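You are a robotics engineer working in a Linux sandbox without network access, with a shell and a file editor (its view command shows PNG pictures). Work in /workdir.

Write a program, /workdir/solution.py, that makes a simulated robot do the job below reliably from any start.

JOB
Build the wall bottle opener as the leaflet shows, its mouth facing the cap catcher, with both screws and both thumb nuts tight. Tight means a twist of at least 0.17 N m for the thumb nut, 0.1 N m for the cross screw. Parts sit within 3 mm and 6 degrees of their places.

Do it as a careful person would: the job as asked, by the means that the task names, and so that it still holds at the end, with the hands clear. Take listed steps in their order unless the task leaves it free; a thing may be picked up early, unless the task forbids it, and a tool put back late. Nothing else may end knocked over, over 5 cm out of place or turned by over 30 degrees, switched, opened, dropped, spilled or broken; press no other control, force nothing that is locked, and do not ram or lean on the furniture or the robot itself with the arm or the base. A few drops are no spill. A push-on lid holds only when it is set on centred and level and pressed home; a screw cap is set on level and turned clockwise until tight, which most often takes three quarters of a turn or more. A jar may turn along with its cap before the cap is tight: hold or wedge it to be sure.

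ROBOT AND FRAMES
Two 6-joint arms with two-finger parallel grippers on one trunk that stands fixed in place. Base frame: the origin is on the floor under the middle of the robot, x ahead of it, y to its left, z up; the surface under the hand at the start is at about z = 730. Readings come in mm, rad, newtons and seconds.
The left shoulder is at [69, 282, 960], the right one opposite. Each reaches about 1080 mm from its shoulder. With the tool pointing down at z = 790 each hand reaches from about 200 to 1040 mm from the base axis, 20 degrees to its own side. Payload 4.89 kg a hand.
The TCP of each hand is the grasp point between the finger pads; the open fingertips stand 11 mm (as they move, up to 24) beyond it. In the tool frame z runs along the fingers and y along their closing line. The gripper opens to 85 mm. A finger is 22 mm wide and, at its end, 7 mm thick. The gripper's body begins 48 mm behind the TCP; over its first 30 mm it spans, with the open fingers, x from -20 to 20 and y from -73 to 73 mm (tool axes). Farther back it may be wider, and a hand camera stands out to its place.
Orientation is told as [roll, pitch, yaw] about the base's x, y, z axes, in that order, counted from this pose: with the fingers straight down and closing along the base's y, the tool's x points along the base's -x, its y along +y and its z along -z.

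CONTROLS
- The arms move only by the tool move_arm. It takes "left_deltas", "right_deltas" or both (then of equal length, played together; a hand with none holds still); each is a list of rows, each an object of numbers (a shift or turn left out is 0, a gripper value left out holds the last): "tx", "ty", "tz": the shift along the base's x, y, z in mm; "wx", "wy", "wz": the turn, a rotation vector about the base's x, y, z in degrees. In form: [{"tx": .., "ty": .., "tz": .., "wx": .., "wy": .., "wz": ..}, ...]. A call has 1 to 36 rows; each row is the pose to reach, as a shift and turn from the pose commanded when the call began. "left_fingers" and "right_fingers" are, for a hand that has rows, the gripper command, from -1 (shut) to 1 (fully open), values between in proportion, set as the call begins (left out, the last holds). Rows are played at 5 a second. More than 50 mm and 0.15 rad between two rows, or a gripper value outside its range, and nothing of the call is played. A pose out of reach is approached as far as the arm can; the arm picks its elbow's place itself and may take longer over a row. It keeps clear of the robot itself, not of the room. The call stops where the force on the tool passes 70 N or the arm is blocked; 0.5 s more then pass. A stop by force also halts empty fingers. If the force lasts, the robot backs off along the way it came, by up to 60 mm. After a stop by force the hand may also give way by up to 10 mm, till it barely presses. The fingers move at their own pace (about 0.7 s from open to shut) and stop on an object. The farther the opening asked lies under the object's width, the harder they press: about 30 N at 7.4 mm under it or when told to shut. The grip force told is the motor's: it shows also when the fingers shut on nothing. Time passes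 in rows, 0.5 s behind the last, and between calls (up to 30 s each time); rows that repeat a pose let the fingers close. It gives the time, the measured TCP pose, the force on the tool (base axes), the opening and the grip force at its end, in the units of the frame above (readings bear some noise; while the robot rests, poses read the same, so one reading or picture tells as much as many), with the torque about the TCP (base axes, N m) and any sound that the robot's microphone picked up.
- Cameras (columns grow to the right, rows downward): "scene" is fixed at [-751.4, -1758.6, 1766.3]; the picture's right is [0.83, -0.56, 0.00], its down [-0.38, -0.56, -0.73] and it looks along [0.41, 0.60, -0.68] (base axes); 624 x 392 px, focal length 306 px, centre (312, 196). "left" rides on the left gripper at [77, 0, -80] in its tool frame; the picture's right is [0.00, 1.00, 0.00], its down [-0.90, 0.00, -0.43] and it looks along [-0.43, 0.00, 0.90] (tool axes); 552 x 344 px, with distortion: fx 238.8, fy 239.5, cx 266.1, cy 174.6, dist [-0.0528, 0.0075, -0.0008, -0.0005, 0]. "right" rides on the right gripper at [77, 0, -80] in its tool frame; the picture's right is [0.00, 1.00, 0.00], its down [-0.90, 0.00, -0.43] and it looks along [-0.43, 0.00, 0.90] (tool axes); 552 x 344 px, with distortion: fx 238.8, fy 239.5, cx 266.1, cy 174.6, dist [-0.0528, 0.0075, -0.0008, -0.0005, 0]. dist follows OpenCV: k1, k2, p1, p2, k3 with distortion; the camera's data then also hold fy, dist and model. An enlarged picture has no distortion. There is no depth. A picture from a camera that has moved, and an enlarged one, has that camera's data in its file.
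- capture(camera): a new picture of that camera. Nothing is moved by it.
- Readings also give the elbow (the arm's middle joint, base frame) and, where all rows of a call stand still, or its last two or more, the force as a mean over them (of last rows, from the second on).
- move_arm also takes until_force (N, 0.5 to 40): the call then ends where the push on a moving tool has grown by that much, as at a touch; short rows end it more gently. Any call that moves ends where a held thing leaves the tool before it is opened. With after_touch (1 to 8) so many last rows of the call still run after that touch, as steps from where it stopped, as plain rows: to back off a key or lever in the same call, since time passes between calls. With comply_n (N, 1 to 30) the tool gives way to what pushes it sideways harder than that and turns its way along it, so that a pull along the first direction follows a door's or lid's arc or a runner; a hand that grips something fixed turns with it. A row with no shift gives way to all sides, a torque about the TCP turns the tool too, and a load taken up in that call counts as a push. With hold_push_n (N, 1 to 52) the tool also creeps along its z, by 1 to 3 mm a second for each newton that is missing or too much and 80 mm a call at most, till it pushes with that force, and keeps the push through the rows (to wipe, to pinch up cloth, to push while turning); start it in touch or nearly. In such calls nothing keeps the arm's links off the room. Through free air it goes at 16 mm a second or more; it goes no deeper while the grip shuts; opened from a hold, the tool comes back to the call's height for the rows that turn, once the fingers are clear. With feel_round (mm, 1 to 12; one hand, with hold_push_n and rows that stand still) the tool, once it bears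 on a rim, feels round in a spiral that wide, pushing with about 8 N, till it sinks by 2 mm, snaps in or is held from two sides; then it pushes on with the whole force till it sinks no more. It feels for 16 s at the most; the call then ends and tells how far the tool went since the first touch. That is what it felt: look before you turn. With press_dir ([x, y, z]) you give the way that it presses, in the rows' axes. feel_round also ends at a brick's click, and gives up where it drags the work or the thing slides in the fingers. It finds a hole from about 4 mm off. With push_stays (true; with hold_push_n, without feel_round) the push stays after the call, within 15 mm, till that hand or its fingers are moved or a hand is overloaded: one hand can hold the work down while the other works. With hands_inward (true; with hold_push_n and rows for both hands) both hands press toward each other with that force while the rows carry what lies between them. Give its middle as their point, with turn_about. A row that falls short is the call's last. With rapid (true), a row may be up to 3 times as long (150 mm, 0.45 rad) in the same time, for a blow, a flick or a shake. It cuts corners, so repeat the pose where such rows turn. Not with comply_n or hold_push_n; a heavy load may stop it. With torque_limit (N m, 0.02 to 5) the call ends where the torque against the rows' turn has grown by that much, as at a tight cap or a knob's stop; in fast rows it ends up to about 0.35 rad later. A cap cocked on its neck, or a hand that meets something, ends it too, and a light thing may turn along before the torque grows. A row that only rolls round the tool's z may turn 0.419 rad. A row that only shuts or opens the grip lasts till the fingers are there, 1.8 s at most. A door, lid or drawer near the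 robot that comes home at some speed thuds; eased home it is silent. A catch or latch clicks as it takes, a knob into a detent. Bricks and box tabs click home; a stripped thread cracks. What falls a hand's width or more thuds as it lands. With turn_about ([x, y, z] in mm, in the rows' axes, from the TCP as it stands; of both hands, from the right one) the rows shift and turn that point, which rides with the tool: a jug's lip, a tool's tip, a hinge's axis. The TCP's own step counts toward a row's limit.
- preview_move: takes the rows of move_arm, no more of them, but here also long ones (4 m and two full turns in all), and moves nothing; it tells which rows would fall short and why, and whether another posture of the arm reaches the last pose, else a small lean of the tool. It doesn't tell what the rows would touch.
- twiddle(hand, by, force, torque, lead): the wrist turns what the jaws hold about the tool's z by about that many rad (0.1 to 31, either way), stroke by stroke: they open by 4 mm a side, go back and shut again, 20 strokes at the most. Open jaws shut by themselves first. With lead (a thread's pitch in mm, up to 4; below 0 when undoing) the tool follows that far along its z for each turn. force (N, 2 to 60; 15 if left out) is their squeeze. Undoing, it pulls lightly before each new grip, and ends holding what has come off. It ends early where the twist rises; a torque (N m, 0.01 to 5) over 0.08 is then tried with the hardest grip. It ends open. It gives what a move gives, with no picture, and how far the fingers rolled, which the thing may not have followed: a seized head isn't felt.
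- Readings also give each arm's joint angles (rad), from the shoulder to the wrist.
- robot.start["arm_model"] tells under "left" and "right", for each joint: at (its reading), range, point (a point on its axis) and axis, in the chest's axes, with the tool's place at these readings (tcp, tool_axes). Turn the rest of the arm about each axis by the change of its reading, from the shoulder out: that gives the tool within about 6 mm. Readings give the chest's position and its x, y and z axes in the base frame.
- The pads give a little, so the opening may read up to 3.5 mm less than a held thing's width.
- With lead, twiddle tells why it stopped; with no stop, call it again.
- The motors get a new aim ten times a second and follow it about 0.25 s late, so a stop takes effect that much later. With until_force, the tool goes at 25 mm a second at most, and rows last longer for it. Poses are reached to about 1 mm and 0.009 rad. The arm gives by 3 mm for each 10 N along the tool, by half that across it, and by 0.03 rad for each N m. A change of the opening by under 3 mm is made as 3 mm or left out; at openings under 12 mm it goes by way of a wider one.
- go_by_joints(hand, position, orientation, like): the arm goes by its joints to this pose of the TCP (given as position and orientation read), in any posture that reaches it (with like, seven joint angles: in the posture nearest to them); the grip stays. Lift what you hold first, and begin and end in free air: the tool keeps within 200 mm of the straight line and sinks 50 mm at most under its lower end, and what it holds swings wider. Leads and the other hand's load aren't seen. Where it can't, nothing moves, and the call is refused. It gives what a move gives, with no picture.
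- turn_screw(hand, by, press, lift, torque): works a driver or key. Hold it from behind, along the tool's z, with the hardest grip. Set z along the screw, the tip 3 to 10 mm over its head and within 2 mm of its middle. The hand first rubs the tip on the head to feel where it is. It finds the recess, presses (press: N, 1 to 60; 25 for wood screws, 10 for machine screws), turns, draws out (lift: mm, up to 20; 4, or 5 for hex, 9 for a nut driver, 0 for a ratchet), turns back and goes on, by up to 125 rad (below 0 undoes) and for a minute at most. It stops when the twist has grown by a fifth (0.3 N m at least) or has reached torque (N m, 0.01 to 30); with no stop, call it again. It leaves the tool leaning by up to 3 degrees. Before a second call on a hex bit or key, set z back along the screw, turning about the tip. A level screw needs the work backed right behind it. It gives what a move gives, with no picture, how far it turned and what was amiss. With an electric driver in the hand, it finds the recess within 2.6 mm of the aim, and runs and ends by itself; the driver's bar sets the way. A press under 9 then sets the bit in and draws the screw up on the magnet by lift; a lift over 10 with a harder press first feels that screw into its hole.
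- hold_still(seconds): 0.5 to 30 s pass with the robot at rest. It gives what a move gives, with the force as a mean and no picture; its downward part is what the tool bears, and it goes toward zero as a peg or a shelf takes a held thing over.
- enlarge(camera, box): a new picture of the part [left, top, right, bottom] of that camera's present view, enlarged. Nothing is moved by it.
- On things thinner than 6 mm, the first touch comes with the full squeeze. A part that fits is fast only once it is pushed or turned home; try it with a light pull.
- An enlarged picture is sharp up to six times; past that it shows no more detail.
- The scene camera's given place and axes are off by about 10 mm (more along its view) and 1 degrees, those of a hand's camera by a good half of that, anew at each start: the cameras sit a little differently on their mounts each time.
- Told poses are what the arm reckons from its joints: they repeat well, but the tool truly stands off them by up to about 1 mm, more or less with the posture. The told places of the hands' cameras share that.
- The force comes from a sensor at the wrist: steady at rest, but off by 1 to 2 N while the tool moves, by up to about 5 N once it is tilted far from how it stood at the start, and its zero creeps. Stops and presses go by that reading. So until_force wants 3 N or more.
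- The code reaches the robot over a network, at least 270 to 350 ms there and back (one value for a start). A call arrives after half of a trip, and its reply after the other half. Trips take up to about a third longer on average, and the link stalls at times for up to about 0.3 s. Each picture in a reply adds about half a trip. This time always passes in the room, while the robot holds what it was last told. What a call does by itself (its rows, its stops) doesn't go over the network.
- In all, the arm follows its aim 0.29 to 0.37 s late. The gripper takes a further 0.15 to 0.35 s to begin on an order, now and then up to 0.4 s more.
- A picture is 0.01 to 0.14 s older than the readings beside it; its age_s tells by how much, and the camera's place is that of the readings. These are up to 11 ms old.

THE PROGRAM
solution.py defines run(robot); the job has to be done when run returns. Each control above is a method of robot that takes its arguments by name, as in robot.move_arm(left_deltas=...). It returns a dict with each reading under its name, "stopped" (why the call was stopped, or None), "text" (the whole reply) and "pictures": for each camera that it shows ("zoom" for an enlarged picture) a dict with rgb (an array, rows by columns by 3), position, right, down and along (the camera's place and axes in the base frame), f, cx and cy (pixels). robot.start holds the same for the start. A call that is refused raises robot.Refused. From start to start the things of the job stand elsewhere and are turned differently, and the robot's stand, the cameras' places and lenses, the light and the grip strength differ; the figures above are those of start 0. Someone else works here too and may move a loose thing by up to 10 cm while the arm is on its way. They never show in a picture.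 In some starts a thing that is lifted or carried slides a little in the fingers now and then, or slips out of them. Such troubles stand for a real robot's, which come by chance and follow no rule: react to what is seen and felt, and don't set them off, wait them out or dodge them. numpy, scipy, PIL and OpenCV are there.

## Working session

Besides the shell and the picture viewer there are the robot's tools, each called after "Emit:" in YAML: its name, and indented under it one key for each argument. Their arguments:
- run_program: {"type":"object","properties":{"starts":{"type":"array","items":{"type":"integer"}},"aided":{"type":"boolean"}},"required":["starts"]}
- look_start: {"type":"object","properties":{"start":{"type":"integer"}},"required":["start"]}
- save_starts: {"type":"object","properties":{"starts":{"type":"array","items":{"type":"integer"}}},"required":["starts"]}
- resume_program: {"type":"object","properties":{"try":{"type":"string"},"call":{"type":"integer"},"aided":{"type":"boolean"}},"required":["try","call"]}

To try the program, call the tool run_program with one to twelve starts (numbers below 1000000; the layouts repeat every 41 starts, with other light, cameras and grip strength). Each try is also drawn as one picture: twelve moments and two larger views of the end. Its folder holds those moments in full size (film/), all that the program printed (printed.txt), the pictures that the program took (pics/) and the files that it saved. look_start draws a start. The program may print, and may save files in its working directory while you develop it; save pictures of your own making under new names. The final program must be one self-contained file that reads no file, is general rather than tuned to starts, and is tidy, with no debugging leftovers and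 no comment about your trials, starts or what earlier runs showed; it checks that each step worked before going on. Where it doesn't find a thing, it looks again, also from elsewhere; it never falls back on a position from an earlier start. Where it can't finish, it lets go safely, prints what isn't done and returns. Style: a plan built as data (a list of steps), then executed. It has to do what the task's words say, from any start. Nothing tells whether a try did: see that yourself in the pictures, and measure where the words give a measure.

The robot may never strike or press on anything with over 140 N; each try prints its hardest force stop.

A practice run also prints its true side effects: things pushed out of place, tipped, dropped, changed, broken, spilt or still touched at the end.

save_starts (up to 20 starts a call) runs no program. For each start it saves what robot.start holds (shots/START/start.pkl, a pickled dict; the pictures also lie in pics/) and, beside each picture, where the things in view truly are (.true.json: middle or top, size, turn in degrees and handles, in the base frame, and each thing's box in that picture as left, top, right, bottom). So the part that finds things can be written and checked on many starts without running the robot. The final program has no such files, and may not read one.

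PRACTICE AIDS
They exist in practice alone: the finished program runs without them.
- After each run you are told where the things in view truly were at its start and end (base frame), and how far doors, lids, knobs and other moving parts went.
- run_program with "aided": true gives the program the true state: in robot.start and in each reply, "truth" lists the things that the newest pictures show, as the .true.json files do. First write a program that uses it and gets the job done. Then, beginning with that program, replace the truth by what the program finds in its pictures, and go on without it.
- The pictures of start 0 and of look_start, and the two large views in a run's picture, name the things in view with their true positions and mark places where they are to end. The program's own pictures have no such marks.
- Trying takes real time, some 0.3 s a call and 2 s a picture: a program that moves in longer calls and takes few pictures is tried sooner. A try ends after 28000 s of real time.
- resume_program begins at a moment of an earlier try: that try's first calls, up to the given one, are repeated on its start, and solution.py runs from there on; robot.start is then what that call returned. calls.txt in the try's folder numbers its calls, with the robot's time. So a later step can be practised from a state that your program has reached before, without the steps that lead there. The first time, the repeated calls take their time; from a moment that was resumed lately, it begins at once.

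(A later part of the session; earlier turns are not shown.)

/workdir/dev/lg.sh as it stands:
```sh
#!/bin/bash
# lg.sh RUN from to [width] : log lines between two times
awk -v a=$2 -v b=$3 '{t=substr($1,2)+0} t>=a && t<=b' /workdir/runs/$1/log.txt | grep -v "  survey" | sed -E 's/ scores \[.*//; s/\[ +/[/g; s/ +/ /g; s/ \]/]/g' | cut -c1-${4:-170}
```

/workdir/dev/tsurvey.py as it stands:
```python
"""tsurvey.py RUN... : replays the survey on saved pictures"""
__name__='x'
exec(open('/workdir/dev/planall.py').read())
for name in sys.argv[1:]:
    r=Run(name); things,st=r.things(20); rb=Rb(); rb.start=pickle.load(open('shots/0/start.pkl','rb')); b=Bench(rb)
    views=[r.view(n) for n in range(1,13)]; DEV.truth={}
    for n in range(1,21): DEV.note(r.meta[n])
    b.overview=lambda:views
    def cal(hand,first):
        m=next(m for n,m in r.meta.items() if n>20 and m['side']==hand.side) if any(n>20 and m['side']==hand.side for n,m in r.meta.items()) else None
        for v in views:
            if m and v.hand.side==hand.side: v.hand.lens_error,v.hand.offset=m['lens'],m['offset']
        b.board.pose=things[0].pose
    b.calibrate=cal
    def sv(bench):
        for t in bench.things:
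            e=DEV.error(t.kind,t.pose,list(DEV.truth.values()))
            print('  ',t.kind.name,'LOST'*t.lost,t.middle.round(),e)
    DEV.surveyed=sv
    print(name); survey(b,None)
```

```bash
cd /workdir && cat src/d_parts.py
```

```text
# ---------------------------------------------------------------------------------------------------------------------
# The parts. Each has its origin in the middle of its foot as it stands when fitted.
# ---------------------------------------------------------------------------------------------------------------------

BOARD_TOP, POCKET_FLOOR, GROOVE_FLOOR, NOTCH_FLOOR, SLAT_TOP, STUD_TOP = 20.0, 17.0, 14.0, 64.0, 76.0, 82.0
POCKET_X, SCREW_Y, SIDE_X, SIDE_Y, BOTTOM_X, STUDS_X = -75.0, 31.0, 92.0, 52.0, 130.0, (66.0, 118.0)
FLANGE, HOOD_Y = 4.0, 21.0
HOOD = [(-23, 4), (-16.5, 22), (-5.5, 28.5), (8, 32), (22, 30), (22, 4)]


def both(half):
    return -half, half


def board_shape():
    shape = Shape()
    shape.solid(both(150), both(65), (0, BOARD_TOP), foot=False)
    shape.rim((POCKET_X - 26.6, POCKET_X + 26.6), both(40.6), BOARD_TOP)
    for s in (-1, 1):
        shape.line((39.6, 57.4 * s, BOARD_TOP), (144.4, 57.4 * s, BOARD_TOP))
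        shape.line((39.6, 46.6 * s, BOARD_TOP), (124, 46.6 * s, BOARD_TOP))
        shape.line((39.6, 46.6 * s, BOARD_TOP), (39.6, 57.4 * s, BOARD_TOP))
        shape.line((BOTTOM_X + 5.4 * s, -46, BOARD_TOP), (BOTTOM_X + 5.4 * s, 46, BOARD_TOP))
        shape.ring(vec(POCKET_X, SCREW_Y * s, POCKET_FLOOR), 2.5, 12)
    for radius in (4.5, 8):
        shape.ring(vec(-131, 0, BOARD_TOP), radius)
    return shape


def opener_shape():
    shape = Shape()
    shape.solid(both(26), both(40), (0, FLANGE))
    shape.boxes += [block((-16, 21.5), both(HOOD_Y - 0.3), (3, 21)), block((-5, 21.5), both(HOOD_Y - 0.3), (3, 28))]
    faces = [unit(vec(a[1] - b[1], 0, b[0] - a[0])) for a, b in zip(HOOD, HOOD[1:])]
    for s in (-1, 1):
        shape.ring(vec(0, SCREW_Y * s, FLANGE), 3.4, 14)
        for a, b, face in zip(HOOD, HOOD[1:], faces):
            shape.line((a[0], HOOD_Y * s, a[1]), (b[0], HOOD_Y * s, b[1]), Y * s, face, inset=0.5)
        shape.line((-23, HOOD_Y * s, FLANGE), (22, HOOD_Y * s, FLANGE), Y * s, Y * s)
        shape.line((22, 17 * s, FLANGE), (22, 17 * s, 21.5), X, X)
    shape.line((22, -HOOD_Y, 30), (22, HOOD_Y, 30), X, Z)
    shape.line((22, -17, 21.5), (22, 17, 21.5), X, X)
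    return shape


def side_shape():
    shape = Shape(bevel=0.6)
    shape.boxes.append(block(both(4.8), both(51.8), (0.2, 49.8)))
    outline = [(-52, 0), (-52, 56), (-43.5, 56), (-43.5, 50), (-8.5, 50), (-8.5, 56), (8.5, 56), (8.5, 50), (43.5, 50),
               (43.5, 56), (52, 56), (52, 0), (-52, 0)]
    faces = [unit(vec(0, a[1] - b[1], b[0] - a[0])) for a, b in zip(outline, outline[1:])]
    for a, b, face, next_face in zip(outline, outline[1:], faces, faces[1:] + faces[:1]):
        shape.line((-5, *b), (5, *b), face, next_face, spacing=1.5)
        for s in (-1, 1):
            shape.line((5 * s, *a), (5 * s, *b), X * s, face)
    return shape


def plain_shape(x, y, z, hole=None):
    shape = Shape(bevel=0.6)
    shape.solid(both(x / 2), both(y / 2), (0, z))
    if hole:
        shape.ring(Z * z, hole / 2)
        shape.ring(Z * 0, hole / 2, face=-Z)
    return shape


def leaflet_shape():
    shape = Shape()
    shape.line((0, -210, 0), (0, 210, 0), spacing=4)
    for y in both(210):
        shape.line((0, y, 0), apply(LEAFLET_LEAN, (0, y, 120)), spacing=4)
    return shape


LEAFLET_LEAN = pose(R=turn(Y * 20))
SCREW_SHAPE = Round([(0, 0), (2.1, 0), (2.8, 1.4), (2.8, 10.7), (5.45, 10.7), (5.45, 13.7), (3.8, 15.2), (0, 15.2)],
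                    spacing=0.5)
NUT_SHAPE = Round([(0, 0), (6.5, 0), (6.5, 5), (12.3, 5), (12.3, 14.5), (11.5, 15), (0, 15)],
                  [(3.3, 15, (0, 1)), (3.3, 0, (0, -1))])
DRIVER_SHAPE = Round([(0, 0), (0.8, 0), (2.8, 2.6), (2.9, 98), (8, 98), (12.4, 103), (12.5, 123), (15.6, 140), (16.3, 190),
                      (14.5, 198), (10, 202), (4, 204), (0, 204)],
                     [(2.9, 15, (1, 0)), (12.5, 123, (1, 0)), (16.3, 187, (1, 0))], spacing=1.5)
SHAFT_SHAPE = Round([(0, 0), (0.8, 0), (2.8, 2.6), (2.9, 65)], [(2.9, 15, (1, 0))])


@dataclass(eq=False)
class Grip:
    """The tool's pose in a thing's frame, the width that it pinches, and whether the thing can be fitted in this grip."""
    tool: np.ndarray
    width: float
    cost: float
    final: bool


def pinches(point, closing, approach, width, leans=(0,), spots=((0, 8),), cost=0.0, final=True):
    """Grips on a point, leaned about the closing line. A spot is where the point lies on the pads: how far toward
    their leading edge, and how far behind their tip."""
    grips = []
    for lean, (across, depth), flip in itertools.product(leans, spots, (1, -1)):
        z = turn(closing * lean) @ approach
        R = np.column_stack([np.cross(flip * closing, z), flip * closing, z])
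        spot = vec(-across * flip * (np.sign(lean) or 1), 0, fingertip(width) - depth)
        grips.append(Grip(pose(vec(*point) - R @ spot, R), width, cost + abs(across) / 20, final))
    return grips


def all_round(size, closing, approach, cost):
    """Grips across a board of this size from every side, none so deep that the board would meet the palm."""
    grips = []
    for angle in np.arange(0, 360, 22.5):
        way = turn(closing * angle) @ approach
        point = Z * size[2] / 2 - way * max(np.abs(way) @ size / 2 - 25, 0)
        grips += pinches(point, closing, way, closing @ size, spots=[(0, 8)], cost=cost, final=False)
    return grips


def by_the_edges(size, closing, face, offsets, cost):
    """Grips across a board that lies on either face, on the lower corners of the pads."""
    return [grip for way in (face, -face) for offset in offsets
            for grip in pinches(Z * size[2] / 2 + Y * offset + way * (face @ size / 2 - 3.5), closing, -way, closing @ size,
                                LEANS, [(6, 3.5)], cost + abs(offset) / 50, final=False)]


def half_turns(middle, *axes):
    return [np.eye(4)] + [pose(middle) @ pose(R=turn(180 * axis)) @ pose(-middle) for axis in axes]


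def disc(radius, z):
    """Boxes that together make up a disc."""
    return [(flat(0, 0, 0, yaw), block(both(radius), both(0.42 * radius), z)) for yaw in (0, 45, 90, 135)]


def skin(box, spacing):
    """Points all over a box."""
    axes = [np.linspace(a, b, int(np.ceil((b - a) / spacing)) + 1) for a, b in box.T]
    points = np.array(list(itertools.product(*axes)))
    return points[np.any((points == box[0]) | (points == box[1]), axis=1)]


def upright(*boxes):
    return [(np.eye(4), box) for box in boxes]


@dataclass
class Coat:
    """Patches of surface in one material: their middles, and their normals scaled by their areas."""
    material: str
    points: np.ndarray
    areas: np.ndarray


def box_coat(material, bulk, spacing):
    points, areas = [], []
    for (T, box), axis, end in itertools.product(bulk, range(3), (0, 1)):
        counts = np.where(np.arange(3) == axis, 1, np.maximum(np.round((box[1] - box[0]) / spacing), 2)).astype(int)
        size = np.where(np.arange(3) == axis, 1, (box[1] - box[0]) / counts)
        patches = box[0] + (np.array(list(np.ndindex(*counts))) + 0.5) * size
        patches[:, axis] = box[end, axis]
        points.append(apply(T, patches))
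        areas.append(np.tile(T[:3, axis] * (2 * end - 1) * size.prod(), (len(patches), 1)))
    points, areas = np.concatenate(points), np.concatenate(areas)
    outside = np.ones(len(points), bool)
    for T, box in bulk:
        probes = apply(inv(T), points + 0.1 * unit(areas))
        outside &= np.any((probes < box[0]) | (probes > box[1]), axis=1)
    return Coat(material, points[outside], areas[outside])


def round_coat(material, shape, spacing, *heights):
    points, areas = [], []
    for a, b, (out, up) in zip(shape.outline, shape.outline[1:], shape.normals):
        rings = int(np.ceil(np.linalg.norm(b - a) / spacing))
        for radius, z in a + np.outer((np.arange(rings) + 0.5) / rings, b - a):
            count = max(4, int(2 * np.pi * radius / spacing))
            for spoke in map(along, np.arange(count) * 360 / count):
                if not heights or any(low <= z <= high for low, high in heights):
                    points.append(radius * spoke + z * Z)
                    areas.append((out * spoke + up * Z) * 2 * np.pi * radius / count * np.linalg.norm(b - a) / rings)
    return Coat(material, np.array(points), np.array(areas))


@dataclass(eq=False)
class Kind:
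    """Bulk is a list of (pose, box). Coats are what it shows of which material; one material's name stands for all of
    its bulk. Twins are the poses in which it is the same. Rests are the tilts, as rotation vectors, in which it can lie,
    topples are tilts from which it drops into the first rest, and perches are tilts in which it stays only by chance."""
    name: str
    shape: object
    bulk: list
    coats: object = ()
    grips: list = field(default_factory=list)
    twins: list = field(default_factory=lambda: [np.eye(4)])
    rests: list = field(default_factory=lambda: [Z * 0])
    topples: list = field(default_factory=list)
    perches: list = field(default_factory=list)
    weight: float = 0.5

    def __post_init__(self):
        self.corners = np.concatenate([apply(T, corners_of(box)) for T, box in self.bulk])
        self.middle = (self.corners.min(0) + self.corners.max(0)) / 2
        self.radius = np.linalg.norm(self.corners - self.middle, axis=1).max()
        self.turned = isinstance(self.shape, Round)
        self.unfit = np.array([0 if grip.final else np.inf for grip in self.grips])
        self.skin = np.concatenate([apply(T, skin(box, 9)) for T, box in self.bulk])
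        if isinstance(self.coats, str):
            self.coats = [box_coat(self.coats, self.bulk, self.radius / 6)]

    def spins(self, tilt):
        """Whether it looks the same from every side when it lies at this tilt."""
        return self.turned and abs(turn(tilt)[2, 2]) > 0.99

    def lowest(self, R):
        """How far above its origin its lowest point is, with these axes."""
        if self.turned:
            return (self.shape.outline @ vec(-np.hypot(*R[2, :2]), R[2, 2])).min()
        return (self.corners @ R[2]).min()

    def lying(self, R, x, y, floor=TABLE):
        """Its pose with these axes, its middle over a point and its lowest point on the floor."""
        return pose((*(vec(x, y) - R[:2] @ self.middle), floor - self.lowest(R)), R)


SPINS = [flat(0, 0, 0, yaw) for yaw in range(0, 360, 15)]
LEANS = (0, -15, 15, -30, 30, -45, 45)
SCREW_SHANK, SCREW_HEAD, SCREW_LENGTH, SCREW_TILT = 10.7, 12.2, 15.2, 74.5
RACK_FLOOR, RACK_PITCH = 8.0, 48.0
SIDE_SIZE, BOTTOM_SIZE, SLAT_SIZE = vec(10, 104, 56), vec(10, 93, 49), vec(34, 122, 12)

BOARD = Kind("backboard", board_shape(), upright(
    block(both(150), both(65), (0, BOARD_TOP)), *[block((x - 3, x + 3), both(3), (0, STUD_TOP)) for x in STUDS_X]),
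    [box_coat("oak", upright(block(both(150), both(65), (0, BOARD_TOP))), 18)])
OPENER = Kind("opener", opener_shape(),
              upright(block(both(26), both(40), (0, FLANGE)), block((-23, 22), both(HOOD_Y), (0, 22)),
                      block((-11, 22), both(HOOD_Y), (0, 32))), "red",
              pinches((4, 0, 20), Y, -Z, 2 * HOOD_Y, LEANS, [(0, 9)])
              + pinches((0, 0, 3), X, -Z, 52, LEANS[1:], [(8.5, 1)], cost=2, final=False)
              + pinches((0, 0, 2), X, -Z, 52, range(90, 271, 15), [(0, 8)], cost=2, final=False)
              + pinches((6, 0, 20), Y, -Z, 2 * HOOD_Y, (-60, -75, 60, 75), [(0, 6)], cost=1, final=False),
              rests=[Y * 0, X * 127, X * -127, Y * 180, Y * 98], topples=[X * 60, X * -60], weight=2.8)
SIDE = Kind("side panel", side_shape(),
            upright(block(both(5), both(52), (0, 50)),
                    *[block(both(5), y, (0, 56)) for y in ((-52, -43.5), both(8.5), (43.5, 52))]), "maple",
            pinches((0, 0, 35), X, -Z, 10, LEANS[:3], [(0, 12)]) + pinches((0, 0, 41), X, -Z, 10, LEANS, [(0, 11)], cost=0.4)
            + all_round(SIDE_SIZE, X, -Z, 1) + by_the_edges(SIDE_SIZE, Z, X, [0], 0)
            + by_the_edges(vec(10, 104, 50), Z, X, [-26, 26], 0.5),
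            half_turns(Z * 28, Z), [Y * 0, Y * 90, X * 90])
BOTTOM = Kind("bottom panel", plain_shape(*BOTTOM_SIZE), upright(block(both(5), both(46.5), (0, 49))), "maple",
              [grip for y in (-28, 28) for grip in pinches((0, y, 35), X, -Z, 10, LEANS, [(0, 11)])]
              + all_round(BOTTOM_SIZE, X, -Z, 1) + by_the_edges(BOTTOM_SIZE, Z, X, [0, -25, 25], 0),
              half_turns(Z * 24.5, X, Y, Z), [Y * 0, Y * 90, X * 90])
SLAT = Kind("slat", plain_shape(*SLAT_SIZE, hole=7), upright(block(both(17), both(61), (0, 12))), "redwood",
            [grip for y in (0, -30, 30) for grip in pinches((0, y, 9), X, -Z, 34, spots=[(0, 3.5)], cost=abs(y) / 30)]
            + by_the_edges(SLAT_SIZE, X, Z, [0, -25, 25, -48, 48], 0.5) + all_round(SLAT_SIZE, Z, X, 1),
            half_turns(Z * 6, X, Y, Z), [Y * 0, Y * 90, X * 90])
SCREW = Kind("screw", SCREW_SHAPE, disc(3, (0, 11)) + disc(5.45, (SCREW_SHANK, SCREW_LENGTH)), [round_coat("steel", SCREW_SHAPE, 2)],
             pinches((0, 0, SCREW_HEAD), Y, -Z, 10.9, (14,), [(-7.2, 2.8)])
             + pinches((0, 0, SCREW_HEAD), Y, -Z, 10.9, (SCREW_TILT,), [(0, 4.3)], final=False)
             + pinches((0, 0, SCREW_HEAD), Y, -Z, 10.9, (30, 45, 60), [(-7.5, 3)], final=False)
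             + pinches((0, 0, SCREW_HEAD), Y, -Z, 10.9, (90, 105, 118), [(7.5, 3)], final=False)
             + pinches((0, 0, SCREW_HEAD + 0.6), Y, -Z, 10.9, (135, 150), [(9, 1.2)], cost=1, final=False)
             + pinches((0, 0, 2.8), Y, -Z, 5.6, (120, 135, 150, 180), [(6, 3)], cost=1, final=False)
             + pinches((0, 0, 7.8), turn(Y * -SCREW_TILT) @ X, turn(Y * -SCREW_TILT) @ -Z, 15.7, LEANS, [(7.5, 2)], 4, False),
             SPINS, [Y * SCREW_TILT, Y * 180], topples=[Y * 110], perches=[Y * 0])
NUT = Kind("thumb nut", NUT_SHAPE, disc(6.5, (0, 5)) + disc(12.5, (5, 15)), [round_coat("brass", NUT_SHAPE, 4)],
           pinches((0, 0, 10), Y, -Z, 25, spots=[(0, 5)])
           + pinches((0, 0, 10), Y, -Z, 25, range(15, 181, 15), [(0, 4), (-7, 3), (7, 3)], cost=0.3, final=False)
           + pinches((0, 0, 7), Y, -Z, 25, range(105, 151, 15), [(-3, 2.5), (-7, 2.5)], cost=0.6, final=False)
           + [grip for skew in (-22, -11, 11, 22) for lean in (60, 75, 90, 105) for way in [turn(Y * lean) @ -Z]
              for grip in pinches((0, 0, 10), turn(way * skew) @ Y, way, 26, spots=[(0, 4), (-7, 3), (7, 3)],
                                  cost=2 + abs(skew) / 11, final=False)],
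           SPINS, [Y * 0, Y * 90, Y * 180, Y * 41])
DRIVER_COLLAR = pinches((0, 0, 113), Y, -Z, 27, (90, 75, 105), [(0, 6)])
DRIVER_BUTT = pinches((0, 0, 180), Y, -Z, 32.6, spots=[(0, 19)])
DRIVER = Kind("screwdriver", DRIVER_SHAPE, disc(3, (0, 98)) + disc(12.5, (98, 130)) + disc(16.3, (130, 204)),
              [round_coat("green", DRIVER_SHAPE, 8, (98, 123), (187, 204)),
               round_coat("black", DRIVER_SHAPE, 8, (0, 15), (123, 187)), round_coat("steel", DRIVER_SHAPE, 8, (15, 98))],
              DRIVER_COLLAR + pinches((0, 0, 113), Y, -Z, 27, (60, 120), [(0, 6)], final=False)
              + pinches((0, 0, 160), Y, -Z, 32.6, range(45, 136, 15), [(0, 8)], final=False), SPINS, [Y * 87.3], weight=1.2)
RACK_BULK = upright(block(both(65.5), both(35), (0, RACK_FLOOR)),
                    *[block((a * s, b * s), both(35), (0, 26)) for a, b in ((5.5, 42.5), (53.5, 65.5)) for s in (-1, 1)])
RACK = Kind("panel rack", plain_shape(131, 70, 26), RACK_BULK,
            [box_coat("maple", upright(*[block((x - 5, x + 5), both(50), (38, 59)) for x in (-RACK_PITCH, 0, RACK_PITCH)]), 12)])
SCREW_BLOCK = Kind("screw block", plain_shape(90, 40, 22), upright(block(both(45), both(20), (0, 22))), "walnut")
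NUT_BOARD = Kind("nut board", plain_shape(110, 50, 18),
                 upright(block(both(55), both(25), (0, 18)), block(both(30), both(3), (0, 26))), "walnut")
LEAFLET = Kind("leaflet", leaflet_shape(),
               [(LEAFLET_LEAN, block((0, 6), both(212), (0, 295))), (pose(X * 196) @ inv(LEAFLET_LEAN), block((-6, 0), both(212), (0, 280)))],
               [box_coat("paper", [(LEAFLET_LEAN, block((0, 0.1), y, z)) for y, z in
                                   ((both(210), (0, 10)), ((-210, -200), (10, 80)), ((200, 210), (10, 80)))], 12),
                box_coat("table", upright(block((-16, -4), both(225), (0, 0.1))), 16)])
```

```bash
cd /workdir && ls shots | tr '\n' ' '; ls shots/6 shots/6/pics 2>/dev/null; python3 - <<'E'
import json,glob,collections
import numpy as np
D=collections.defaultdict(list)
for s in range(41):
    seen={}
    for f in glob.glob(f'/workdir/shots/{s}/**/*.true.json',recursive=True):
        d=json.load(open(f))
        if s==0 and not seen: print(type(d), str(d)[:600])
        for t in (d if isinstance(d,list) else d.get('things',[])):
            seen[t['name']]=t
    for n,t in seen.items(): D[n].append((s,t))
for n,l in D.items():
    k='middle' if 'middle' in l[0][1] else [k for k in l[0][1]]
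    try:
        P=np.array([t.get('middle') or t.get('centre') or t.get('top') for s,t in l],float)
        print(n,len(l),P.min(0).round(),P.max(0).round(),l[0][1].get('size'))
    except Exception as e: print(n,len(l),l[0][1])
E
```

```text
0 1 10 11 12 13 14 15 16 17 18 19 2 20 21 22 23 24 25 26 27 28 29 3 30 31 32 33 34 35 36 37 38 39 4 40 41 42 5 6 7 8 82 9 shots/6:
pics
start.pkl

shots/6/pics:
000_left.json
000_left.png
000_left.true.json
000_right.json
000_right.png
000_right.true.json
000_scene.json
000_scene.png
000_scene.true.json
<class 'dict'> {'time_s': 0.0, 'things': [{'name': 'oak backboard', 'centre': [744.0, 70.0, 771.0], 'size': [300.0, 130.0, 82.0], 'yaw': -90.0, 'tilt': 0, 'foot_top_z': [730.0, 812.0], 'box': [316, 78, 353, 97]}, {'name': 'notched catcher side', 'centre': [615.0, -180.0, 766.0], 'size': [10.0, 104.0, 56.0], 'yaw': -75.0, 'tilt': 0, 'foot_top_z': [738.0, 794.0], 'box': [336, 94, 346, 106]}, {'name': 'notched catcher side', 'centre': [627.0, -227.0, 766.0], 'size': [10.0, 104.0, 56.0], 'yaw': -75.0, 'tilt': 0, 'foot_top_z': [738.0, 794.0], 'box': [342, 96, 352, 109]}, {'name': 'catcher bottom', 'centre': [640.
oak backboard 41 [ 519. -143.  771.] [829. 249. 771.] [300.0, 130.0, 82.0]
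notched catcher side 41 [ 599. -398.  766.] [ 789. -103.  766.] [10.0, 104.0, 56.0]
catcher bottom 41 [ 584. -444.  762.] [ 791. -148.  762.] [10.0, 93.0, 49.0]
front slat 41 [ 477. -476.  736.] [1091.   -9.  736.] [34.0, 122.0, 12.0]
cast opener 41 [ 501. -113.  746.] [1018.  354.  746.] [52.0, 80.0, 33.0]
thumb nut 41 [ 567. -427.  737.] [1038.  324.  749.] [25.0, 25.0, 15.0]
cross screw 40 [ 573. -227.  734.] [988. 354. 746.] [11.0, 11.0, 15.0]
panel rack 41 [ 599. -398.  743.] [ 789. -103.  743.] [131.0, 70.0, 26.0]
cross screwdriver 34 [634. 165. 745.] [938. 466. 745.] [204.0, 34.0, 31.0]
opener blank 18 [668. 408. 741.] [768. 608. 741.] [130.0, 46.0, 22.0]
screw block 17 [863.  30. 741.] [913. 230. 741.] [90.0, 40.0, 22.0]
backing square 6 [613. 490. 736.] [663. 690. 736.] [50.0, 50.0, 12.0]
heel block 4 [698. 490. 743.] [748. 640. 743.] [36.0, 24.0, 26.0]
nut board 10 [ 845. -130.  743.] [913.  70. 743.] [110.0, 50.0, 26.0]
wall opener leaflet 1 [1010.   47.  863.] [1010.   47.  863.] [420.0, 193.0, 265.0]
```

```bash
cd /workdir && python3 dev/tsurvey.py 026_start88 2>&1 | tail -22; dev/lg.sh 026_start88 0 400 200 | head -70
```

```text
Traceback (most recent call last):
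  File "/workdir/dev/tsurvey.py", line 5, in <module>
    r=Run(name); things,st=r.things(20); rb=Rb(); rb.start=pickle.load(open('shots/0/start.pkl','rb')); b=Bench(rb)
                           ~~~~~~~~^^^^
  File "<string>", line 54, in things
IndexError: list index out of range
[0s v0] STEP look over the table cpu 0
[57s v16] lens right 0.97 4 [-4.58 -4.04 -0.98] [0.4 0.16 -0.24] [-0. -0. -0.3]
[82s v20] lens left 0.96 1 [-1.55 2.31 -3.78] [0.12 0.9 0.44] [0.16 -0.93 -0.61]
[96s v22] recognised screwdriver left support 0.65 fill 0.7 at [675. 204. 744.] err [-1.6 -0.3 -1.2] yaw -1 tilt 87/0
[96s v22] STEP seat the opener in its pocket cpu 18
[116s v24] recognised opener right support 0.87 fill 0.77 at [598. -4. 746.] err [-0.5 0.4 0.] yaw 0 tilt 0/0
[116s v24] leg opener right grip 0 last lean 0
[120s v25] last look opener support 0.9 209 moved [0.01 0.65 0.1] err [-0.5 1. 0.1] yaw -0 tilt 0/0
[129s v25] grasp opener right opening 41.9 of 42.0 force [-0.74 -0.38 0.74]
[131s v25] weight opener [-0.26 0.43 3.12]
[132s v26] load opener support 0.82 141 slid [0.33 -0.17 -0.13] [0.11 0.69 -0.11] err [-0.3 0.7 -0.9] yaw -0 tilt 1/0
[141s v27] board backboard support 0.98 210 moved [-0.53 -0.2 -0.12] err [-0.4 0. -0.1] yaw 0 tilt 0/0
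[141s v28] load opener support 0.88 142 slid [0.12 -0.12 -0.15] [-0.08 0.22 -0.08] err [-0.7 0.3 -0.4] yaw 1 tilt 4/3
[144s v29] board backboard support 0.99 227 moved [-0.06 -0.24 0.01] err [-0.5 -0.2 -0.1] yaw 0 tilt 0/0
[144s v30] load opener support 0.88 141 slid [-0.06 -0.03 -0.02] [-0.1 0.07 -0.05] err [-1.3 0.3 0.1] yaw 0 tilt 4/3
[151s v31] load opener support 0.85 107 slid [-0.07 -0.06 -0.07] [-0.19 0.42 -0.03] err [-1.1 0.3 -0.5] yaw 0 tilt 1/1
[151s v31] press_in opener 3.0 0 highest 1.13 at [0.99 1.19 0.61] force [1.9 -1.8 3.6]
[163s v33] board backboard support 0.99 677 moved [1.71 -1. 0.18] err [0.2 0.8 0.1] yaw 1 tilt 0/0
[163s v33] confirm opener support 0.62 421 off [-0.56 0.33 0.45] [-0.19 -0.09 0.16] err [-0.8 0.8 0.5] yaw -0 tilt 0/0
[163s v33] STEP set the first screw in its hole cpu 23
[172s v35] recognised screw right support 0.67 fill 0.51 at [662. -90. 734.] err [-1. 0.1 0.4] yaw 44 tilt 75/74
[172s v35] leg screw right grip 3 stop at [493. -140. 732.] lean 0
[176s v36] last look screw support 0.71 242 moved [-0.34 0.1 0.02] err [-1.3 0.2 0.4] yaw 45 tilt 75/74
[184s v36] grasp screw right opening 10.6 of 10.9 force [-0.52 -0.54 0.25]
[186s v36] weight screw [0.23 -0.14 0.65]
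[187s v37] load screw support 0.89 177 slid [-0.61 -0.14 -0.24] [-0. 0.02 0.02] err [0.3 0.4 0.4] yaw 46 tilt 75/74
[206s v39] recognised screw right support 0.59 fill 0.52 at [499. -140. 734.] err [-0.6 -0.2 0.] yaw 45 tilt 74/74
[206s v39] leg screw right grip 1 last lean 60
[210s v40] last look screw support 0.63 205 moved [0.52 0.25 0.01] err [-0.1 0.1 0.1] yaw 46 tilt 74/74
[218s v40] grasp screw right opening 10.6 of 10.9 force [-2.82 -0.51 -2.72]
[220s v40] weight screw [0.58 -0.76 0.89]
[222s v41] load screw support 0.68 147 slid [0.21 -0.14 0.04] [-0.06 0.4 0.03] err [-0.4 0.7 0.3] yaw 46 tilt 75/74
[226s v42] board backboard support 0.87 623 moved [-0.05 -0.03 -0.15] err [0.2 0.8 -0.1] yaw 1 tilt 0/0
[226s v43] load screw support 0.74 148 slid [-0.04 0.02 -0.05] [-0.03 -0.27 0.01] err [-0.6 0.4 0.3] yaw 146 tilt 0/1
[229s v44] board backboard support 0.81 466 moved [0.44 0.26 0.02] err [0.6 1. -0.1] yaw 1 tilt 0/0
[229s v45] load screw support 0.73 146 slid [-0.03 0.12 -0.01] [-0.04 0.06 -0.01] err [-0.3 0.9 0.3] yaw 114 tilt 0/1
[233s v45] lower screw at [-0.04 0.49 -0.2] force [1.2 0.5 1.7]
[246s v47] board backboard support 0.61 564 moved [-0.87 -0.24 -0.23] err [-1.2 0.8 -0.3] yaw 1 tilt 0/0
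[246s v47] confirm screw support 0.52 292 off [0.16 0.35 6.86] [4.51 4.45 0.] err [-1.4 0.7 0.5] yaw -35 tilt 6/0
[246s v47] STEP set the second screw in its hole cpu 31
[260s v47] CALL left {'left_fingers': 1.0} stopped in row 21 (left hand): the force on the tool passed its limit at 88 N (the readings are from after the stop); the commanded pose is now the measured 
[260s v47] SHORT left goal [1096.42 544.49 798.14] [0.65 0.15 -0.74] at [1068.44 553.73 855.01] force [-1.6 1.7 5.1] wrist [938.54 508.5 977.98] joints [-0.27 1.24 0. 0.71 2.73 1.54 1.48] every row is
[260s v47] SETBACK Setback('the left hand fell short by 64 mm (stopped in row 21 (left hand): the force on the tool passed its limit at 88 N (the readings are from after the stop); the commanded pose 
[260s v47] STEP set the second screw in its hole cpu 32
[265s v47] CALL left {'left_fingers': 1.0} stopped in row 16 (left hand): the force on the tool passed its limit at 78 N (the readings are from after the stop); the commanded pose is now the measured 
[265s v47] SHORT left goal [1086.21 514.98 805.5] [0.66 0.15 -0.73] at [1064.94 538.33 846.71] force [-8.7 0. 6.4] wrist [926.01 478.49 983.17] joints [-0.24 1.24 0. 0.75 2.8 1.6 -0.35] every row is i
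[265s v47] SETBACK Setback('the left hand fell short by 52 mm (stopped in row 16 (left hand): the force on the tool passed its limit at 78 N (the readings are from after the stop); the commanded pose 
[265s v47] STEP set the second screw in its hole cpu 33
[273s v47] CALL left {'left_fingers': 1.0} stopped in row 23 (left hand): the force on the tool passed its limit at 75 N (the readings are from after the stop); the commanded pose is now the measured 
[273s v47] SHORT left goal [1085.24 534.43 786.31] [0.65 0.15 -0.74] at [1065.44 533.03 822.51] force [-17.4 2.8 8.2] wrist [927.36 498.44 966.15] joints [-0.25 1.27 0. 0.74 2.79 1.54 2.3] every row i
[273s v47] SETBACK Setback('the left hand fell short by 41 mm (stopped in row 23 (left hand): the force on the tool passed its limit at 75 N (the readings are from after the stop); the commanded pose 
[273s v47] STEP set the second screw in its hole cpu 34
[278s v47] CALL left {'left_fingers': 1.0} stopped in row 20 (left hand): the force on the tool passed its limit at 76 N (the readings are from after the stop); the commanded pose is now the measured 
[278s v47] SHORT left goal [1088.36 537.74 805.1] [0.66 0.15 -0.73] at [1074.94 538.83 837.71] force [-14. 4.3 8.2] wrist [927.66 502. 982.48] joints [-0.27 1.27 0. 0.7 2.79 1.48 -0.05] every row is i
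[278s v47] SETBACK Setback('the left hand fell short by 35 mm (stopped in row 20 (left hand): the force on the tool passed its limit at 76 N (the readings are from after the stop); the commanded pose 
[278s v47] STEP set the second screw in its hole cpu 34
[282s v47] CALL left {'left_fingers': 1.0} stopped in row 8 (left hand): the force on the tool passed its limit at 70 N (the readings are from after the stop); the commanded pose is now the measured o
[282s v47] SHORT left goal [1075.32 532.17 838.81] [0.49 0.11 -0.87] at [1071.14 536.13 842.31] force [-15.9 -0.6 4.6] wrist [957.35 505.28 1048.39] joints [-0.26 1.26 0. 0.67 2.65 1.5 0.77] every row
[282s v47] SETBACK Setback('the left hand fell short by 7 mm (stopped in row 8 (left hand): the force on the tool passed its limit at 70 N (the readings are from after the stop); the commanded pose is
[282s v47] STEP set the second screw in its hole cpu 35
[289s v47] SHORT left goal [1064.63 498.45 822.48] [0.65 0.14 -0.74] at [1064.04 496.93 830.11] force [-26.4 2.7 25.] wrist [906.58 463.84 1002.44] joints [-0.21 1.25 0. 0.74 2.74 1.57 -1.96] every ro
[289s v47] SETBACK Setback('the left hand fell short by 8 mm (None)') follow:218 < cross:1333 < travel:1300 < look_at:1427 < recognise:1476 < inspect:1466 < fetch:1695 < pick:2026 < set_screw:2084
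[289s v47] STEP set the second screw in its hole cpu 36
[296s v47] SHORT left goal [1058.82 516.65 823.48] [0.66 0.15 -0.74] at [1059.54 518.93 817.21] force [-2.8 -4.6 2.9] wrist [899.46 481.1 1002.1] joints [-0.24 1.25 0. 0.75 2.73 1.55 0.81] every row i
[296s v47] SETBACK Setback('the left hand fell short by 7 mm (None)') follow:218 < cross:1333 < travel:1300 < look_at:1427 < recognise:1476 < inspect:1466 < fetch:1695 < pick:2026 < set_screw:2084
[296s v47] STEP set the second screw in its hole cpu 36
[303s v47] SHORT left goal [1068.17 532.93 831.58] [0.65 0.15 -0.74] at [1066.04 528.63 835.71] force [-33.7 -17.2 13.5] wrist [910.29 496.94 1011.42] joints [-0.24 1.25 0. 0.69 2.67 1.56 -1.58] every
[303s v47] SETBACK Setback('the left hand fell short by 6 mm (None)') follow:218 < cross:1333 < travel:1300 < look_at:1427 < recognise:1476 < inspect:1466 < fetch:1695 < pick:2026 < set_screw:2084
[303s v47] STEP set the second screw in its hole cpu 37
[318s v48] SHORT left goal [1087.49 516.82 784.76] [0.65 0.15 -0.74] at [1083.84 516.83 792.61] force [-35.4 -7.7 19.8] wrist [929.61 480.82 964.6] joints [-0.21 1.39 0. 0.55 2.68 1.61 0.01] every row
```

```bash
cd /workdir && cat dev/common.py | head -90; cat dev/replay.py; python3 - <<'E'
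import cv2,glob,numpy as np
fs=sorted(glob.glob('/workdir/runs/026_start88/pics/*_zoom.png'))
print(len(fs),fs[:3])
ims=[cv2.imread(f) for f in fs[:12]]
rows=[np.hstack(ims[i:i+3]) for i in range(0,12,3)]
cv2.imwrite('/workdir/pics/a.png',np.vstack(rows))
E
```

```text
import pickle,glob,sys,os,time
from PIL import Image, ImageDraw
for _f in sorted(glob.glob('/workdir/src/*.py')): exec(compile(open(_f).read(),_f,'exec'))
np.set_printoptions(precision=2,suppress=True,linewidth=200)
def draw(view,items,scale=1):
    im=cv2.resize(view.rgb.astype(np.uint8),None,fx=scale,fy=scale,interpolation=cv2.INTER_CUBIC)
    for shape,T in items:
        p,_=shape.edges(apply(inv(T),view.eye)); p=apply(T,p); p=p[view.sees(p)]
        for u in (view.project(p)+.5)*scale-.5: cv2.circle(im,tuple(np.round(u*16).astype(int)),12,(0,255,255),-1,cv2.LINE_AA,4)
    return im
def show(ims,cols,name='a',labels=None,scale=1):
    ims=[np.clip(i,0,255).astype(np.uint8) for i in ims]
    if scale!=1: ims=[cv2.resize(i,None,fx=scale,fy=scale,interpolation=cv2.INTER_AREA) for i in ims]
    h=max(i.shape[0] for i in ims); w=max(i.shape[1] for i in ims)
    out=Image.new('RGB',(w*cols,h*((len(ims)+cols-1)//cols)))
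    for k,i in enumerate(ims):
        p=Image.fromarray(i).convert('RGB')
        if labels: ImageDraw.Draw(p).text((3,3),str(labels[k]),fill=(255,255,0))
        out.paste(p,(k%cols*w,k//cols*h))
    out.save(f'/workdir/pics/{name}.png')
def data9():
    return {int(r.split('start')[1]):pickle.load(open(r+'/data.pkl','rb')) for r in glob.glob('/workdir/runs/009*')}
class FakeHand:
    def __init__(s,T,opening,lens,colour=None,side=None): s.pose,s.opening,s.lens_error,s.table_colour,s.offset,s.side=T,opening,lens,colour,np.zeros(3),side
def loadview(run,n):
    d=pickle.load(open(sorted(glob.glob('/workdir/runs/'+run))[-1]+f'/v{n:03d}.pkl','rb'))
    p=dict(d['pic']); p['rgb']=cv2.imdecode(p['rgb'],1)
    return View(p,FakeHand(d['pose'],d['opening'],d['lens'],d.get('colour'),d['side'])),d
def views9(d,k):
    LENS=pickle.load(open('/workdir/dev/lens9.pkl','rb'))
    vs=[(s['tag'],View(s['pic'],FakeHand(s['pose'],s['opening'],LENS[k][s['side']],None,s['side']))) for s in d['shots'] if s['tag']!='fing']
    for side in ('left','right'):
        c=np.median(np.concatenate([v.colours[::4,::4].reshape(-1,3) for g,v in vs if g=='survey' and v.hand.side==side]),0)
        for g,v in vs:
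            if v.hand.side==side: v.hand.table_colour=c
    return vs
class Run:
    """A try's saved data."""
    def __init__(s,run):
        s.dir=sorted(glob.glob('/workdir/runs/'+run))[-1]; s.rows=[]
        with open(s.dir+'/data.pkl','rb') as f:
            while True:
                try: s.rows.append(pickle.load(f))
                except Exception: break
        s.files=sorted(glob.glob(s.dir+'/pics/*_zoom.png'),key=lambda p:int(os.path.basename(p).split('_')[0]))
        s.meta={r['n']:r for r in s.rows if r['what']=='view'}
    def view(s,n):
        d=s.meta[n]; p=dict(d['pic']); p['rgb']=cv2.imread(s.files[n-1])[...,::-1]
        colour=next((r['colour'] for r in s.meta.values() if r['side']==d['side'] and r['colour'] is not None),None)
        h=FakeHand(d['pose'],d['opening'],d['lens'],colour,d['side']); h.offset=d['offset']
        return View(p,h)
    def get(s,what,n): return [r for r in s.rows if r['what']==what and r['n']==n]
    def things(s,n):
        r=[r for r in s.rows if r['what']=='state' and r['n']<=n][-1]
        return [Thing(KINDS[k],T,place,lost=lost) for k,T,place,lost in r['things']],r
KINDS={k.name:k for k in list(globals().values()) if isinstance(k,Kind)}
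"""Helpers to rebuild the bench at a moment of a try."""
__name__='x'
import sys
args=sys.argv[1:]; sys.argv=['x']
exec(open('/workdir/dev/planall.py').read())
import re
rb=Rb(); rb.start=pickle.load(open('/workdir/shots/0/start.pkl','rb'))
DEV.log=lambda *a:None; DEV.dump=lambda **k:None
def runs_of(args): return [os.path.basename(d) for d in sorted(sum((glob.glob('/workdir/runs/'+a) for a in args),[]))]
def true_board(r,n):
    for k in (n,n-1,n+1,n-2):
        t=[t for t in (r.meta.get(k,{}).get('truth') or []) if t['name']=='oak backboard']
        if t: return flat(*t[0]['centre'][:2],TABLE,t[0]['yaw']),t[0]['tilt']
    return None,None
def bench_at(r,n):
    things,st=r.things(n); b=Bench(rb); b.things=things; b.state=st
    T,_=true_board(r,n)
    if T is not None: b.board.pose=T
    b.update(); DEV.latest=r.meta[n]['truth'] or []
    return b
def lines(name,pattern):
    L=open(f'/workdir/runs/{name}/log.txt').read().split('\n')
    for i,l in enumerate(L):
        m=re.match(r'\[\d+s v(\d+)\]\s+'+pattern,l)
        if m: yield int(m[1]),m,L[i+1],l
207 ['/workdir/runs/026_start88/pics/004_zoom.png', '/workdir/runs/026_start88/pics/006_zoom.png', '/workdir/runs/026_start88/pics/009_zoom.png']
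```

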